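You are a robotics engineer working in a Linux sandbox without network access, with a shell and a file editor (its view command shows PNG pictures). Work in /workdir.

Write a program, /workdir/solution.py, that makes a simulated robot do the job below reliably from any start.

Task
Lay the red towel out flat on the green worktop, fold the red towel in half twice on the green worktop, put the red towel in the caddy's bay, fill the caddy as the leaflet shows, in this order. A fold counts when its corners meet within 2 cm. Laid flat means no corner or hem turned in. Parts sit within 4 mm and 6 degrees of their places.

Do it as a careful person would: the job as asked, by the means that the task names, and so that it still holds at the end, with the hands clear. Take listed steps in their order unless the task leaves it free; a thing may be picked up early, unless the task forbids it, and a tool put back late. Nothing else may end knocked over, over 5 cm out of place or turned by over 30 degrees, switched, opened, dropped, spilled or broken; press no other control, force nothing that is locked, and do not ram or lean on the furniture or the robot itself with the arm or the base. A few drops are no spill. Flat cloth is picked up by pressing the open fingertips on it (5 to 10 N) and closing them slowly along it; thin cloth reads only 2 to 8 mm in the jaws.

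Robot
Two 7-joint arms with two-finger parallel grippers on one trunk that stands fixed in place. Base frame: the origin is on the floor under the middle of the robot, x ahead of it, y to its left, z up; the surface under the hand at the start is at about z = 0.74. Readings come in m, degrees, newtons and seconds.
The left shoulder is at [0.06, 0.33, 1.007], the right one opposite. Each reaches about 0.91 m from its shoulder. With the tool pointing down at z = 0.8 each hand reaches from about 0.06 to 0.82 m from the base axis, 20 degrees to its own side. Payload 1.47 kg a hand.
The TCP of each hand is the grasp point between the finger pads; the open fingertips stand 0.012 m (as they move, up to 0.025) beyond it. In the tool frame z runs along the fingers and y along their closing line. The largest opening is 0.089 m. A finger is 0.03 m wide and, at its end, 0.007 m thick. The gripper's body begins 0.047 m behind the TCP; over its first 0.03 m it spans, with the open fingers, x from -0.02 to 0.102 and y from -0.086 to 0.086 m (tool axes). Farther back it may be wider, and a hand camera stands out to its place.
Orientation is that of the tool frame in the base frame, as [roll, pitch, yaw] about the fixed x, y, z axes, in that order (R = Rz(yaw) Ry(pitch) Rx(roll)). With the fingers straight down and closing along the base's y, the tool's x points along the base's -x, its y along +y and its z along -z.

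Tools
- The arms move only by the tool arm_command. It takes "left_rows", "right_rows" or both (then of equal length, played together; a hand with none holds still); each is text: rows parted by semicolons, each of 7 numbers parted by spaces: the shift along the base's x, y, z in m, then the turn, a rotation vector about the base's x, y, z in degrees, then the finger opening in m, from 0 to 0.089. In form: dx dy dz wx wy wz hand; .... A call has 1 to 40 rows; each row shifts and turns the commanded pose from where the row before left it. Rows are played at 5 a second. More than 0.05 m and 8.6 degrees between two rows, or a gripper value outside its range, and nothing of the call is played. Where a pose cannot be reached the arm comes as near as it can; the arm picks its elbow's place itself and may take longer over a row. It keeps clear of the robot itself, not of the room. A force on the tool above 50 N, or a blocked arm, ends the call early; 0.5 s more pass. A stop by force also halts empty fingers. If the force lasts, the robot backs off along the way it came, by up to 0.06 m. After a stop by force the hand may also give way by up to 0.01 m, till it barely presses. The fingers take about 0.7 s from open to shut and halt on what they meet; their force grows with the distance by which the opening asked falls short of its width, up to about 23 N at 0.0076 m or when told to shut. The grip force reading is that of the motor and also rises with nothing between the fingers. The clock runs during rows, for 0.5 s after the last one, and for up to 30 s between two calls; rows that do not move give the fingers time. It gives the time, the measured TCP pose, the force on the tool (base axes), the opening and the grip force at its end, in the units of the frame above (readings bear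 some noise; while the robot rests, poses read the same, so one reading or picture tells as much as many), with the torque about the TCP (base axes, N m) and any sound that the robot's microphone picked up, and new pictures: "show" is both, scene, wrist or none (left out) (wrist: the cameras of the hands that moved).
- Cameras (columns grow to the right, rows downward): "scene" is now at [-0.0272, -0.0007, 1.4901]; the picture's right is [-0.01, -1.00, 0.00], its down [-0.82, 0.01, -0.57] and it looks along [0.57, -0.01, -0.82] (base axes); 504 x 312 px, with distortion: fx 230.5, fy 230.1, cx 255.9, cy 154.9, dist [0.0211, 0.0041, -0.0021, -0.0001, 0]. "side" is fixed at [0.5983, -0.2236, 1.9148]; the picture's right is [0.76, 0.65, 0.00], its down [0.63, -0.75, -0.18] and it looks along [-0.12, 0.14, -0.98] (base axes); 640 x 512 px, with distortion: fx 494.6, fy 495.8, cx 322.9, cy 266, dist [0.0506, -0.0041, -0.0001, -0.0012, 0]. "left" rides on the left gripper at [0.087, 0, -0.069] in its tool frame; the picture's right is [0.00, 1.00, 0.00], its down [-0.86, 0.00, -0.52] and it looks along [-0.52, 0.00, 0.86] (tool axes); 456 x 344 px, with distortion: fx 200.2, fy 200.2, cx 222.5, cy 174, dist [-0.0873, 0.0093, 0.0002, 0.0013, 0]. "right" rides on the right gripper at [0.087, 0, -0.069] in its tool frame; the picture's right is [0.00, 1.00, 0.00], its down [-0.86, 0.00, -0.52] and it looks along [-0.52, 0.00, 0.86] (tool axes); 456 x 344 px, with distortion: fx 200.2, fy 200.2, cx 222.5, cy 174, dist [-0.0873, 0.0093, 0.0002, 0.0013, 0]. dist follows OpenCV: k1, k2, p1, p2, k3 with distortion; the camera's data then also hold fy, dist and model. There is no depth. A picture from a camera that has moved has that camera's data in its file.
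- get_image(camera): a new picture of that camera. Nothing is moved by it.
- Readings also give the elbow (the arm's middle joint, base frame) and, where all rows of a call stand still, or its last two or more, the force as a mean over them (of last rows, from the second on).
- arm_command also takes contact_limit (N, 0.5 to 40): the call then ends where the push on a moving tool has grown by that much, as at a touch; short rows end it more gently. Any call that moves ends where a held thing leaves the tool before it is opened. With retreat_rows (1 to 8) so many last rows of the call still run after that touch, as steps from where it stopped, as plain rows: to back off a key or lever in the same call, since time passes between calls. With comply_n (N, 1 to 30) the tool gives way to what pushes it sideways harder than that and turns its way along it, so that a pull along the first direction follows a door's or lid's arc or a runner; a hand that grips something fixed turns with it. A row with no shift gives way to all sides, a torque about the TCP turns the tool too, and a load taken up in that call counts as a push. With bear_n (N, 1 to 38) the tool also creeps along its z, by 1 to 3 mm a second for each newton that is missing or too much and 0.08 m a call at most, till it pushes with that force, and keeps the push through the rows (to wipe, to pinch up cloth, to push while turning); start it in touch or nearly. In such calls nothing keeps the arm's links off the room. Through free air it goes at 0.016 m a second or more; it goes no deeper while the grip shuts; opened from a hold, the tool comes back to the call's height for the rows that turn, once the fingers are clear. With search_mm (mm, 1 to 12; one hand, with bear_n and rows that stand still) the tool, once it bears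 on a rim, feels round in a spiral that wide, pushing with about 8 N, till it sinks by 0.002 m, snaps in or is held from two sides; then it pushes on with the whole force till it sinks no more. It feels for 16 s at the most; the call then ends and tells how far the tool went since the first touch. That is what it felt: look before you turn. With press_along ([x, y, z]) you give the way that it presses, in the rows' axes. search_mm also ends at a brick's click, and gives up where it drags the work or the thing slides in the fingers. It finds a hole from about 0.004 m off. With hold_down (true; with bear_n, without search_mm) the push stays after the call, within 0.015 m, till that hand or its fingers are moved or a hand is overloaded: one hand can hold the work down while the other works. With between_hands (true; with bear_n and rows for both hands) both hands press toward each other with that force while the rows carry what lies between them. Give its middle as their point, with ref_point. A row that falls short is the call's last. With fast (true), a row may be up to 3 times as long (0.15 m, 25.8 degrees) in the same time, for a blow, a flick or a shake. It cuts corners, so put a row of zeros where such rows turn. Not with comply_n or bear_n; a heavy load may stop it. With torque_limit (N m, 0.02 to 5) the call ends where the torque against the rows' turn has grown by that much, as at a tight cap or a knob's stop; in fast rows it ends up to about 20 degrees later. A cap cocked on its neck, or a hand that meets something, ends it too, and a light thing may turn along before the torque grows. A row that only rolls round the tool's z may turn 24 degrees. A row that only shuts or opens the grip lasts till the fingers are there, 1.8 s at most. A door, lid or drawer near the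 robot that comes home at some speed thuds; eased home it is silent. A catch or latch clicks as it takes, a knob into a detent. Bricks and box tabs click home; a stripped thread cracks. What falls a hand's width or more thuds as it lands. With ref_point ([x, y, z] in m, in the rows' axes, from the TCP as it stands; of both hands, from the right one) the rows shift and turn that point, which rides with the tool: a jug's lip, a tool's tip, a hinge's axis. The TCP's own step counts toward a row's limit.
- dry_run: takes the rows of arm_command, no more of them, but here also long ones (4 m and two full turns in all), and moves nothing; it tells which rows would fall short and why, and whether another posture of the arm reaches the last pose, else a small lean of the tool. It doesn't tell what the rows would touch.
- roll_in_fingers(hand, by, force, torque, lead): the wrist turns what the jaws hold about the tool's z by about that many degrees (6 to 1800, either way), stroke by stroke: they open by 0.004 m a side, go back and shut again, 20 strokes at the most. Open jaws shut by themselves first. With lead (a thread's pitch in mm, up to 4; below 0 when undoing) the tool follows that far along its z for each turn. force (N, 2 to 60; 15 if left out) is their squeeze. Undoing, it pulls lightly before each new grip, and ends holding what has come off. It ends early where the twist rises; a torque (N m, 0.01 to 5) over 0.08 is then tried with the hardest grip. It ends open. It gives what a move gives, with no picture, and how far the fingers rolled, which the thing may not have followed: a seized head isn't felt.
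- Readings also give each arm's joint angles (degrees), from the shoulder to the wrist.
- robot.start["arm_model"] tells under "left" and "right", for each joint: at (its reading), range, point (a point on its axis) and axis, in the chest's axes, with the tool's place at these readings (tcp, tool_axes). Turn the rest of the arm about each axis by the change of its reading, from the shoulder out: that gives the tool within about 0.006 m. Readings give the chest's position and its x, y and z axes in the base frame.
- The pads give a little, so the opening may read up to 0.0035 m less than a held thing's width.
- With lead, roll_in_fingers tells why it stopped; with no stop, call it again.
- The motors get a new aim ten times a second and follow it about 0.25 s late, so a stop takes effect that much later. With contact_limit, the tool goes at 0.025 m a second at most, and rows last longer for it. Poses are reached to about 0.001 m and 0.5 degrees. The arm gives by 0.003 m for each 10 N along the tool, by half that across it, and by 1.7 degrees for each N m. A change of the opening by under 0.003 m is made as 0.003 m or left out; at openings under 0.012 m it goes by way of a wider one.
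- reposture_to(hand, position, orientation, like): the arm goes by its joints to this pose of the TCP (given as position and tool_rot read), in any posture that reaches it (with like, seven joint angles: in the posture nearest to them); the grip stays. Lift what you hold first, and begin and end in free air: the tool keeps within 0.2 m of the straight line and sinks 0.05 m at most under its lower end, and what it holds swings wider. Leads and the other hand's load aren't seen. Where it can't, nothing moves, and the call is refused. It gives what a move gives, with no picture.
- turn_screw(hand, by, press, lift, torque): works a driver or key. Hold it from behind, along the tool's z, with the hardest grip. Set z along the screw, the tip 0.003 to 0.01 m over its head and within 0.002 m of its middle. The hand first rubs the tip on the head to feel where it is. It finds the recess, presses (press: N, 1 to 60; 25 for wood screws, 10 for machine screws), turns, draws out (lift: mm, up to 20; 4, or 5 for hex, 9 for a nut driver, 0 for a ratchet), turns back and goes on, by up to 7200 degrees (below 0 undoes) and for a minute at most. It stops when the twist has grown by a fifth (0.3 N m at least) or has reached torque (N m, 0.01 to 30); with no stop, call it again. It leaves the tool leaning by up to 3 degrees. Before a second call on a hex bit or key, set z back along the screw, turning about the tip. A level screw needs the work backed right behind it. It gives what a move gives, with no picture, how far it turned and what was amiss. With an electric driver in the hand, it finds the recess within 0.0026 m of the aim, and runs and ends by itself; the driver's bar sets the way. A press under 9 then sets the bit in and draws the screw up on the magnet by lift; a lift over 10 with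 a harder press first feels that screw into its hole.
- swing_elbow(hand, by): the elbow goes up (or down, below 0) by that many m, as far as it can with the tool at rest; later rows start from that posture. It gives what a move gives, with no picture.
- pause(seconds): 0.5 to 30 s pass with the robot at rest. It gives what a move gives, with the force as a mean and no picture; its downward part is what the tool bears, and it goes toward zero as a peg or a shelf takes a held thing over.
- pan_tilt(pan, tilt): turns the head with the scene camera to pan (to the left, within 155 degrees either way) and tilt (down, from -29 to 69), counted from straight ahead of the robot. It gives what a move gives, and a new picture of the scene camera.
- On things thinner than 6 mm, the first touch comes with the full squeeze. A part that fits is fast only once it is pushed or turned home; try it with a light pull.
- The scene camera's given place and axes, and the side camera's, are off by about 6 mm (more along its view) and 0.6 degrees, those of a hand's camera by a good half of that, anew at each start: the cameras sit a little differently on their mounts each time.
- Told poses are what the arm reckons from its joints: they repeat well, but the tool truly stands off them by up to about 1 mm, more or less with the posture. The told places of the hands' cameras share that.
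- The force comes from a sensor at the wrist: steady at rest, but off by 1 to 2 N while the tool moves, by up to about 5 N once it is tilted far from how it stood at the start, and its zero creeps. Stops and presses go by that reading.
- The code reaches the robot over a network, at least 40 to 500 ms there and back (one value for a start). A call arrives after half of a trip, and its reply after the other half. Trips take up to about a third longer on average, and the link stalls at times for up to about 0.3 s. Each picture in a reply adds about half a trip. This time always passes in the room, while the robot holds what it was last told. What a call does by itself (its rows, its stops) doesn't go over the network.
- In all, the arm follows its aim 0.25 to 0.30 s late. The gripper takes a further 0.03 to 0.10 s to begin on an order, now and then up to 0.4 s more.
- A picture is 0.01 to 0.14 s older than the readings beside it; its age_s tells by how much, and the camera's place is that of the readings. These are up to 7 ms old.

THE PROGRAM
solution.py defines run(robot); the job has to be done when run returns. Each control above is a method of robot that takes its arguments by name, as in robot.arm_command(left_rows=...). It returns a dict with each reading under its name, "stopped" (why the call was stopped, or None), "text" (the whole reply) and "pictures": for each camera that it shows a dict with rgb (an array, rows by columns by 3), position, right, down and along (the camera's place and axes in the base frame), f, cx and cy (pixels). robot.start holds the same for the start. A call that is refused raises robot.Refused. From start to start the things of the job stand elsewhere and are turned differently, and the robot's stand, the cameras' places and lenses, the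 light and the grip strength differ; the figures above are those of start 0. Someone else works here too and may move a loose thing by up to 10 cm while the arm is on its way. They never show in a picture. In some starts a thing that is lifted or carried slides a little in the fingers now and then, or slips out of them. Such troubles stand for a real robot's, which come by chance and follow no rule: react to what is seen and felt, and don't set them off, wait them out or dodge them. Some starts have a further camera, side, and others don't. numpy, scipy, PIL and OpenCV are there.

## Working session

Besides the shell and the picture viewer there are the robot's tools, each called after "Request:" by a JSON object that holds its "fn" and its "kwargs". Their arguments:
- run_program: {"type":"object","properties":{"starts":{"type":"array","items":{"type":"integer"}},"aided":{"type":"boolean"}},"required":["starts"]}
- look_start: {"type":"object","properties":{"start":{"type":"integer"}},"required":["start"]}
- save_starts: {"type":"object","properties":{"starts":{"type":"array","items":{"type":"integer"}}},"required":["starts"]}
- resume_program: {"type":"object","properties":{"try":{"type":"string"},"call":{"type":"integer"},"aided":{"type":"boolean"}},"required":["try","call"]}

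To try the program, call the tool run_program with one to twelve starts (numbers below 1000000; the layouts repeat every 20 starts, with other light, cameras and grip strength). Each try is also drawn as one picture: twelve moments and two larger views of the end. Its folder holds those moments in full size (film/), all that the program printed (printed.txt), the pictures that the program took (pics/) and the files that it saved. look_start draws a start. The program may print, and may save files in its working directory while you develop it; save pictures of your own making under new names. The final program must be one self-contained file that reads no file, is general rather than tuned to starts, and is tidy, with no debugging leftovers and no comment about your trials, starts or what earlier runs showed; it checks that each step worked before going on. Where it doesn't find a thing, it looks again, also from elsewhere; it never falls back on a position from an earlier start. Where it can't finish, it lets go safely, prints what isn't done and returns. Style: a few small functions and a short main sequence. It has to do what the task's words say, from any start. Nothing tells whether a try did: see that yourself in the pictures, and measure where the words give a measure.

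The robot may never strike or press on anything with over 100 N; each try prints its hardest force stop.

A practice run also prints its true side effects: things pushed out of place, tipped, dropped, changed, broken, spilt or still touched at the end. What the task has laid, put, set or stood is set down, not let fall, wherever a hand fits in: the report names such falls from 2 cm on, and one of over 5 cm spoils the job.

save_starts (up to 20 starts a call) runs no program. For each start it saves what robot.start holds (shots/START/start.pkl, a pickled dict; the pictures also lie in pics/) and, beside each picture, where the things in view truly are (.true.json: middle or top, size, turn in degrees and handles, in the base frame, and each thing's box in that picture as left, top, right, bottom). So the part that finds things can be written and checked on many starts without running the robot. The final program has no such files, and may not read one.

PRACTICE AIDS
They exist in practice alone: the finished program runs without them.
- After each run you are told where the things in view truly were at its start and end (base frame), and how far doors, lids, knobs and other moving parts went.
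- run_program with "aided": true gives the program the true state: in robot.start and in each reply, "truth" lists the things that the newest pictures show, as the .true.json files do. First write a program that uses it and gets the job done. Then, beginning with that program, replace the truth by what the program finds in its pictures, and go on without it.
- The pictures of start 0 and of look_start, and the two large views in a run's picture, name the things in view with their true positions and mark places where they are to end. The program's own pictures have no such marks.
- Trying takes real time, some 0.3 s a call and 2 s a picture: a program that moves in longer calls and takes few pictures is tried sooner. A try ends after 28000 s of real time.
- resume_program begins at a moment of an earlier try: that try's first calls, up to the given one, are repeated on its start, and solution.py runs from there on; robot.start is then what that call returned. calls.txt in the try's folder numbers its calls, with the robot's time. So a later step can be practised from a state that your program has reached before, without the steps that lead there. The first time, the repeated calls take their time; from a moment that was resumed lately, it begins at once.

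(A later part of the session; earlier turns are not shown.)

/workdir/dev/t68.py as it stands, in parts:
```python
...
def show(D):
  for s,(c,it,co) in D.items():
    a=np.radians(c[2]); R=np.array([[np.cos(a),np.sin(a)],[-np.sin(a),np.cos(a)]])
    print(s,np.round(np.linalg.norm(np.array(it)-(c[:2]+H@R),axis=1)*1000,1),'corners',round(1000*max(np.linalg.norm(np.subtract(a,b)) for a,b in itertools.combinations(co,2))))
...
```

Request:
{"fn": "run_program", "kwargs": {"starts": [424,425,426,427,428,429,430,431], "aided": false}}

```text
start 424: the program ran to its end; ended at 440 s after 214 calls; force stops 0; side effects: none; picture: runs/081_start424/film.png
truly, at the start (base frame, m): red towel middle [0.388, 0.388, 0.757], its own corners [[0.362, 0.458, 0.741], [0.262, 0.346, 0.741], [0.398, 0.252, 0.741], [0.566, 0.396, 0.741]], 37% lying open; green worktop top [0.46, 0.0, 0.74], turned 90.0 degrees; caddy's bay top [0.352, -0.199, 0.746], turned -82.0 degrees; barbecue caddy middle [0.357, -0.233, 0.757], turned -82.0 degrees; ketchup bottle middle [0.325, -0.621, 0.818], turned 20.0 degrees; mustard bottle middle [0.445, -0.474, 0.818], turned 52.0 degrees; salt pot middle [0.445, -0.58, 0.781], turned 120.0 degrees; pepper pot middle [0.325, -0.516, 0.781], turned -9.0 degrees; leaflet middle [0.634, -0.34, 0.873], turned -90.0 degrees
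truly, at the end (base frame, m): red towel middle [0.352, -0.205, 0.752], its own corners [[0.47, -0.22, 0.747], [0.463, -0.22, 0.747], [0.465, -0.226, 0.748], [0.467, -0.22, 0.75]], 25% lying open; green worktop top [0.46, 0.0, 0.74], turned 90.0 degrees; caddy's bay top [0.352, -0.199, 0.746], turned -82.0 degrees; barbecue caddy middle [0.357, -0.233, 0.757], turned -82.0 degrees; ketchup bottle middle [0.473, -0.314, 0.824], turned 40.0 degrees; mustard bottle middle [0.404, -0.326, 0.824], turned 72.0 degrees; salt pot middle [0.334, -0.337, 0.787], turned 150.0 degrees; pepper pot middle [0.268, -0.346, 0.787], turned 20.0 degrees; leaflet middle [0.634, -0.34, 0.873], turned -90.0 degrees
The job is done.

start 425: the program ran to its end; ended at 495 s after 222 calls; force stops 0; side effects: none; picture: runs/081_start425/film.png
truly, at the start (base frame, m): red towel middle [0.605, 0.319, 0.757], its own corners [[0.588, 0.396, 0.741], [0.486, 0.282, 0.742], [0.6, 0.181, 0.741], [0.759, 0.324, 0.741]], 33% lying open; green worktop top [0.61, -0.05, 0.74], turned 90.0 degrees; caddy's bay top [0.512, -0.293, 0.746], turned -91.0 degrees; barbecue caddy middle [0.511, -0.327, 0.757], turned -91.0 degrees; ketchup bottle middle [0.63, -0.543, 0.818], turned -96.0 degrees; mustard bottle middle [0.473, -0.614, 0.818], turned 59.0 degrees; salt pot middle [0.566, -0.631, 0.781], turned 80.0 degrees; pepper pot middle [0.539, -0.516, 0.781], turned 92.0 degrees; leaflet middle [0.784, -0.39, 0.873], turned -90.0 degrees
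truly, at the end (base frame, m): red towel middle [0.511, -0.292, 0.751], its own corners [[0.405, -0.223, 0.748], [0.407, -0.225, 0.747], [0.407, -0.223, 0.75], [0.434, -0.231, 0.75]], 25% lying open; green worktop top [0.61, -0.05, 0.74], turned 90.0 degrees; caddy's bay top [0.512, -0.293, 0.746], turned -91.0 degrees; barbecue caddy middle [0.511, -0.327, 0.757], turned -91.0 degrees; ketchup bottle middle [0.613, -0.43, 0.824], turned -117.0 degrees; mustard bottle middle [0.54, -0.427, 0.824], turned 79.0 degrees; salt pot middle [0.47, -0.427, 0.787], turned 118.0 degrees; pepper pot middle [0.404, -0.425, 0.787], turned -28.0 degrees
The job is done.

start 426: the program ran to its end; ended at 552 s after 252 calls; force stops 0; side effects: none; picture: runs/081_start426/film.png
truly, at the start (base frame, m): red towel middle [0.546, 0.381, 0.757], its own corners [[0.506, 0.434, 0.741], [0.43, 0.304, 0.741], [0.553, 0.225, 0.741], [0.695, 0.439, 0.741]], 35% lying open; green worktop top [0.56, -0.05, 0.74], turned 90.0 degrees; caddy's bay top [0.463, -0.212, 0.746], turned -89.0 degrees; barbecue caddy middle [0.463, -0.246, 0.757], turned -89.0 degrees; ketchup bottle middle [0.455, -0.509, 0.818], turned 122.0 degrees; mustard bottle middle [0.392, -0.653, 0.818], turned -141.0 degrees; salt pot middle [0.474, -0.661, 0.781], turned -30.0 degrees; pepper pot middle [0.573, -0.514, 0.781], turned 95.0 degrees; leaflet middle [0.734, -0.39, 0.873], turned -90.0 degrees
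truly, at the end (base frame, m): red towel middle [0.46, -0.211, 0.75], its own corners [[0.353, -0.15, 0.758], [0.348, -0.153, 0.751], [0.351, -0.144, 0.749], [0.353, -0.145, 0.747]], 26% lying open; green worktop top [0.56, -0.05, 0.74], turned 90.0 degrees; caddy's bay top [0.463, -0.212, 0.746], turned -89.0 degrees; barbecue caddy middle [0.463, -0.246, 0.757], turned -89.0 degrees; ketchup bottle middle [0.566, -0.343, 0.824], turned 122.0 degrees; mustard bottle middle [0.495, -0.346, 0.824], turned -71.0 degrees; salt pot middle [0.425, -0.346, 0.787], turned 39.0 degrees; pepper pot middle [0.359, -0.346, 0.787], turned 36.0 degrees
The job is done.

start 427: the program ran to its end; ended at 310 s after 122 calls; force stops 0; side effects: none; picture: runs/081_start427/film.png
truly, at the start (base frame, m): red towel middle [0.484, 0.405, 0.76], its own corners [[0.425, 0.471, 0.741], [0.392, 0.336, 0.752], [0.519, 0.285, 0.741], [0.594, 0.481, 0.741]], 29% lying open; green worktop top [0.46, 0.05, 0.74], turned 90.0 degrees; caddy's bay top [0.34, -0.209, 0.746], turned -91.0 degrees; barbecue caddy middle [0.339, -0.243, 0.757], turned -91.0 degrees; ketchup bottle middle [0.371, -0.457, 0.818], turned 166.0 degrees; mustard bottle middle [0.236, -0.434, 0.818], turned 91.0 degrees; salt pot middle [0.444, -0.472, 0.781], turned 55.0 degrees; pepper pot middle [0.329, -0.525, 0.781], turned 179.0 degrees; leaflet middle [0.608, -0.285, 0.873], turned -89.0 degrees
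truly, at the end (base frame, m): red towel middle [0.288, -0.159, 0.762], its own corners [[0.365, -0.065, 0.741], [0.353, -0.087, 0.741], [0.436, -0.256, 0.747], [0.342, -0.18, 0.747]], 30% lying open; green worktop top [0.46, 0.05, 0.74], turned 90.0 degrees; caddy's bay top [0.34, -0.209, 0.746], turned -91.0 degrees; barbecue caddy middle [0.339, -0.243, 0.757], turned -91.0 degrees; ketchup bottle middle [0.371, -0.457, 0.818], turned 166.0 degrees; mustard bottle middle [0.236, -0.434, 0.818], turned 91.0 degrees; salt pot middle [0.444, -0.472, 0.781], turned 55.0 degrees; pepper pot middle [0.329, -0.525, 0.781], turned 179.0 degrees; leaflet middle [0.608, -0.285, 0.873], turned -89.0 degrees
Stopped, since the towel did not come to lie in the bay. Not done: lay the towel flat, fold it twice and put it in the bay; put the ketchup bottle in its hole; put the mustard bottle in its hole; put the salt pot in its hole; put the pepper pot in its hole.

start 428: the program ran to its end; ended at 639 s after 249 calls; force stops 0; side effects: none; picture: runs/081_start428/film.png
truly, at the start (base frame, m): red towel middle [0.552, 0.279, 0.759], its own corners [[0.498, 0.333, 0.741], [0.463, 0.2, 0.741], [0.589, 0.159, 0.741], [0.71, 0.315, 0.741]], 30% lying open; green worktop top [0.61, -0.1, 0.74], turned 90.0 degrees; caddy's bay top [0.525, -0.334, 0.746], turned -180.0 degrees; barbecue caddy middle [0.491, -0.335, 0.757], turned -180.0 degrees; ketchup bottle middle [0.471, -0.525, 0.818], turned -9.0 degrees; mustard bottle middle [0.595, -0.568, 0.818], turned 14.0 degrees; salt pot middle [0.638, -0.655, 0.781], turned 160.0 degrees; pepper pot middle [0.428, -0.629, 0.781], turned 45.0 degrees
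truly, at the end (base frame, m): red towel middle [0.526, -0.33, 0.749], its own corners [[0.586, -0.221, 0.75], [0.58, -0.216, 0.75], [0.59, -0.22, 0.749], [0.589, -0.223, 0.747]], 26% lying open; green worktop top [0.61, -0.1, 0.74], turned 90.0 degrees; caddy's bay top [0.523, -0.332, 0.746], turned -179.0 degrees; barbecue caddy middle [0.489, -0.332, 0.757], turned -179.0 degrees; ketchup bottle middle [0.39, -0.438, 0.824], turned -8.0 degrees; mustard bottle middle [0.39, -0.365, 0.824], turned 15.0 degrees; salt pot middle [0.388, -0.295, 0.787], turned 72.0 degrees; pepper pot middle [0.386, -0.231, 0.787], turned 52.0 degrees
The job is done.

start 429: the program ran to its end; ended at 718 s after 309 calls; force stops 0; side effects: none; picture: runs/081_start429/film.png
truly, at the start (base frame, m): red towel middle [0.417, 0.257, 0.759], its own corners [[0.351, 0.308, 0.741], [0.337, 0.15, 0.741], [0.509, 0.174, 0.741], [0.535, 0.375, 0.741]], 32% lying open; green worktop top [0.46, -0.1, 0.74], turned 90.0 degrees; caddy's bay top [0.345, -0.265, 0.746], turned -87.0 degrees; barbecue caddy middle [0.347, -0.299, 0.757], turned -87.0 degrees; ketchup bottle middle [0.308, -0.537, 0.818], turned 100.0 degrees; mustard bottle middle [0.375, -0.609, 0.818], turned 76.0 degrees; salt pot middle [0.482, -0.538, 0.781], turned 148.0 degrees; pepper pot middle [0.326, -0.692, 0.781], turned 61.0 degrees; leaflet middle [0.634, -0.44, 0.873], turned -90.0 degrees
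truly, at the end (base frame, m): red towel middle [0.346, -0.262, 0.754], its own corners [[0.454, -0.273, 0.747], [0.458, -0.268, 0.75], [0.461, -0.264, 0.747], [0.455, -0.279, 0.747]], 23% lying open; green worktop top [0.46, -0.1, 0.74], turned 90.0 degrees; caddy's bay top [0.345, -0.265, 0.746], turned -87.0 degrees; barbecue caddy middle [0.347, -0.299, 0.757], turned -87.0 degrees; ketchup bottle middle [0.455, -0.392, 0.824], turned 99.0 degrees; mustard bottle middle [0.386, -0.399, 0.824], turned 76.0 degrees; salt pot middle [0.314, -0.402, 0.787], turned 147.0 degrees; pepper pot middle [0.248, -0.406, 0.787], turned -160.0 degrees; leaflet middle [0.634, -0.44, 0.873], turned -90.0 degrees
The job is done.

start 430: the program ran to its end; ended at 629 s after 268 calls; force stops 0; side effects: none; picture: runs/081_start430/film.png
truly, at the start (base frame, m): red towel middle [0.553, 0.315, 0.758], its own corners [[0.49, 0.348, 0.741], [0.478, 0.2, 0.742], [0.646, 0.228, 0.741], [0.682, 0.42, 0.741]], 33% lying open; green worktop top [0.61, -0.1, 0.74], turned 90.0 degrees; caddy's bay top [0.501, -0.291, 0.746], turned -94.0 degrees; barbecue caddy middle [0.498, -0.325, 0.757], turned -94.0 degrees; ketchup bottle middle [0.406, -0.661, 0.818], turned 102.0 degrees; mustard bottle middle [0.494, -0.585, 0.818], turned -156.0 degrees; salt pot middle [0.634, -0.576, 0.781], turned -107.0 degrees; pepper pot middle [0.655, -0.66, 0.781], turned -117.0 degrees
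truly, at the end (base frame, m): red towel middle [0.499, -0.293, 0.749], its own corners [[0.397, -0.219, 0.751], [0.395, -0.222, 0.75], [0.395, -0.221, 0.749], [0.395, -0.223, 0.747]], 27% lying open; green worktop top [0.61, -0.1, 0.74], turned 90.0 degrees; caddy's bay top [0.501, -0.291, 0.746], turned -94.0 degrees; barbecue caddy middle [0.498, -0.325, 0.757], turned -94.0 degrees; ketchup bottle middle [0.594, -0.431, 0.824], turned 32.0 degrees; mustard bottle middle [0.523, -0.427, 0.824], turned -135.0 degrees; salt pot middle [0.453, -0.422, 0.787], turned -156.0 degrees; pepper pot middle [0.386, -0.418, 0.787], turned -147.0 degrees
The job is done.

start 431: the program ran to its end; ended at 509 s after 219 calls; force stops 0; side effects: none; picture: runs/081_start431/film.png
truly, at the start (base frame, m): red towel middle [0.485, 0.474, 0.756], its own corners [[0.452, 0.539, 0.741], [0.383, 0.419, 0.745], [0.487, 0.331, 0.741], [0.667, 0.466, 0.741]], 36% lying open; green worktop top [0.51, 0.0, 0.74], turned 90.0 degrees; caddy's bay top [0.401, -0.184, 0.746], turned -95.0 degrees; barbecue caddy middle [0.398, -0.218, 0.757], turned -95.0 degrees; ketchup bottle middle [0.387, -0.423, 0.818], turned -17.0 degrees; mustard bottle middle [0.404, -0.585, 0.818], turned -141.0 degrees; salt pot middle [0.503, -0.452, 0.781], turned -97.0 degrees; pepper pot middle [0.494, -0.591, 0.781], turned -114.0 degrees; leaflet middle [0.684, -0.34, 0.873], turned -90.0 degrees
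truly, at the end (base frame, m): red towel middle [0.388, -0.185, 0.749], its own corners [[0.283, -0.112, 0.751], [0.287, -0.118, 0.747], [0.286, -0.114, 0.753], [0.283, -0.116, 0.752]], 27% lying open; green worktop top [0.51, 0.0, 0.74], turned 90.0 degrees; caddy's bay top [0.392, -0.183, 0.746], turned -96.0 degrees; barbecue caddy middle [0.389, -0.217, 0.757], turned -96.0 degrees; ketchup bottle middle [0.482, -0.327, 0.824], turned -17.0 degrees; mustard bottle middle [0.411, -0.319, 0.824], turned -112.0 degrees; salt pot middle [0.339, -0.311, 0.787], turned 161.0 degrees; pepper pot middle [0.275, -0.303, 0.787], turned -73.0 degrees; leaflet middle [0.684, -0.34, 0.873], turned -90.0 degrees
The job is done.
```

```bash
cd /workdir; cat > dev/t81.py <<'EOF'
from t68 import show
D={424:([0.357,-0.233,-82],[[0.473,-0.314],[0.404,-0.326],[0.334,-0.337],[0.268,-0.346]],[[0.47,-0.22,0.747],[0.463,-0.22,0.747],[0.465,-0.226,0.748],[0.467,-0.22,0.75]]),
425:([0.511,-0.327,-91],[[0.613,-0.43],[0.54,-0.427],[0.47,-0.427],[0.404,-0.425]],[[0.405,-0.223,0.748],[0.407,-0.225,0.747],[0.407,-0.223,0.75],[0.434,-0.231,0.75]]),
426:([0.463,-0.246,-89],[[0.566,-0.343],[0.495,-0.346],[0.425,-0.346],[0.359,-0.346]],[[0.353,-0.15,0.758],[0.348,-0.153,0.751],[0.351,-0.144,0.749],[0.353,-0.145,0.747]]),
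428:([0.489,-0.332,-179],[[0.39,-0.438],[0.39,-0.365],[0.388,-0.295],[0.386,-0.231]],[[0.586,-0.221,0.75],[0.58,-0.216,0.75],[0.59,-0.22,0.749],[0.589,-0.223,0.747]]),
429:([0.347,-0.299,-87],[[0.455,-0.392],[0.386,-0.399],[0.314,-0.402],[0.248,-0.406]],[[0.454,-0.273,0.747],[0.458,-0.268,0.75],[0.461,-0.264,0.747],[0.455,-0.279,0.747]]),
430:([0.498,-0.325,-94],[[0.594,-0.431],[0.523,-0.427],[0.453,-0.422],[0.386,-0.418]],[[0.397,-0.219,0.751],[0.395,-0.222,0.75],[0.395,-0.221,0.749],[0.395,-0.223,0.747]]),
431:([0.389,-0.217,-96],[[0.482,-0.327],[0.411,-0.319],[0.339,-0.311],[0.275,-0.303]],[[0.283,-0.112,0.751],[0.287,-0.118,0.747],[0.286,-0.114,0.753],[0.283,-0.116,0.752]])}
show(D)
EOF
cd dev && python3 t81.py; cd ..; ls runs/081_start425 runs/081_start427; cat runs/081_start425/printed.txt; cat runs/081_start427/printed.txt; wc -l src/*
```

```text
424 [2.8 1.1 0.6 0.4] corners 8
425 [2.  2.  2.4 1.7] corners 30
426 [2.4 2.8 2.3 2.3] corners 12
428 [1.7 1.5 1.8 2.2] corners 12
429 [1.  2.9 2.2 2.6] corners 16
430 [0.6 1.  1.  2.1] corners 6
431 [0.6 0.2 2.5 1.9] corners 8
runs/081_start425:
calls.txt
film
film.png
pics
printed.txt
solution.py

runs/081_start427:
calls.txt
film
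film.png
pics
printed.txt
solution.py
The job is done.
Stopped, since the towel did not come to lie in the bay. Not done: lay the towel flat, fold it twice and put it in the bay; put the ketchup bottle in its hole; put the mustard bottle in its hole; put the salt pot in its hole; put the pepper pot in its hole.
  204 src/a_base.py
  120 src/b_view.py
   86 src/c_room.py
  134 src/d_items.py
  135 src/e_scene.py
  161 src/f_cloth.py
  515 src/g_towel.py
  201 src/h_fill.py
   21 src/z_main.py
 1577 total
```

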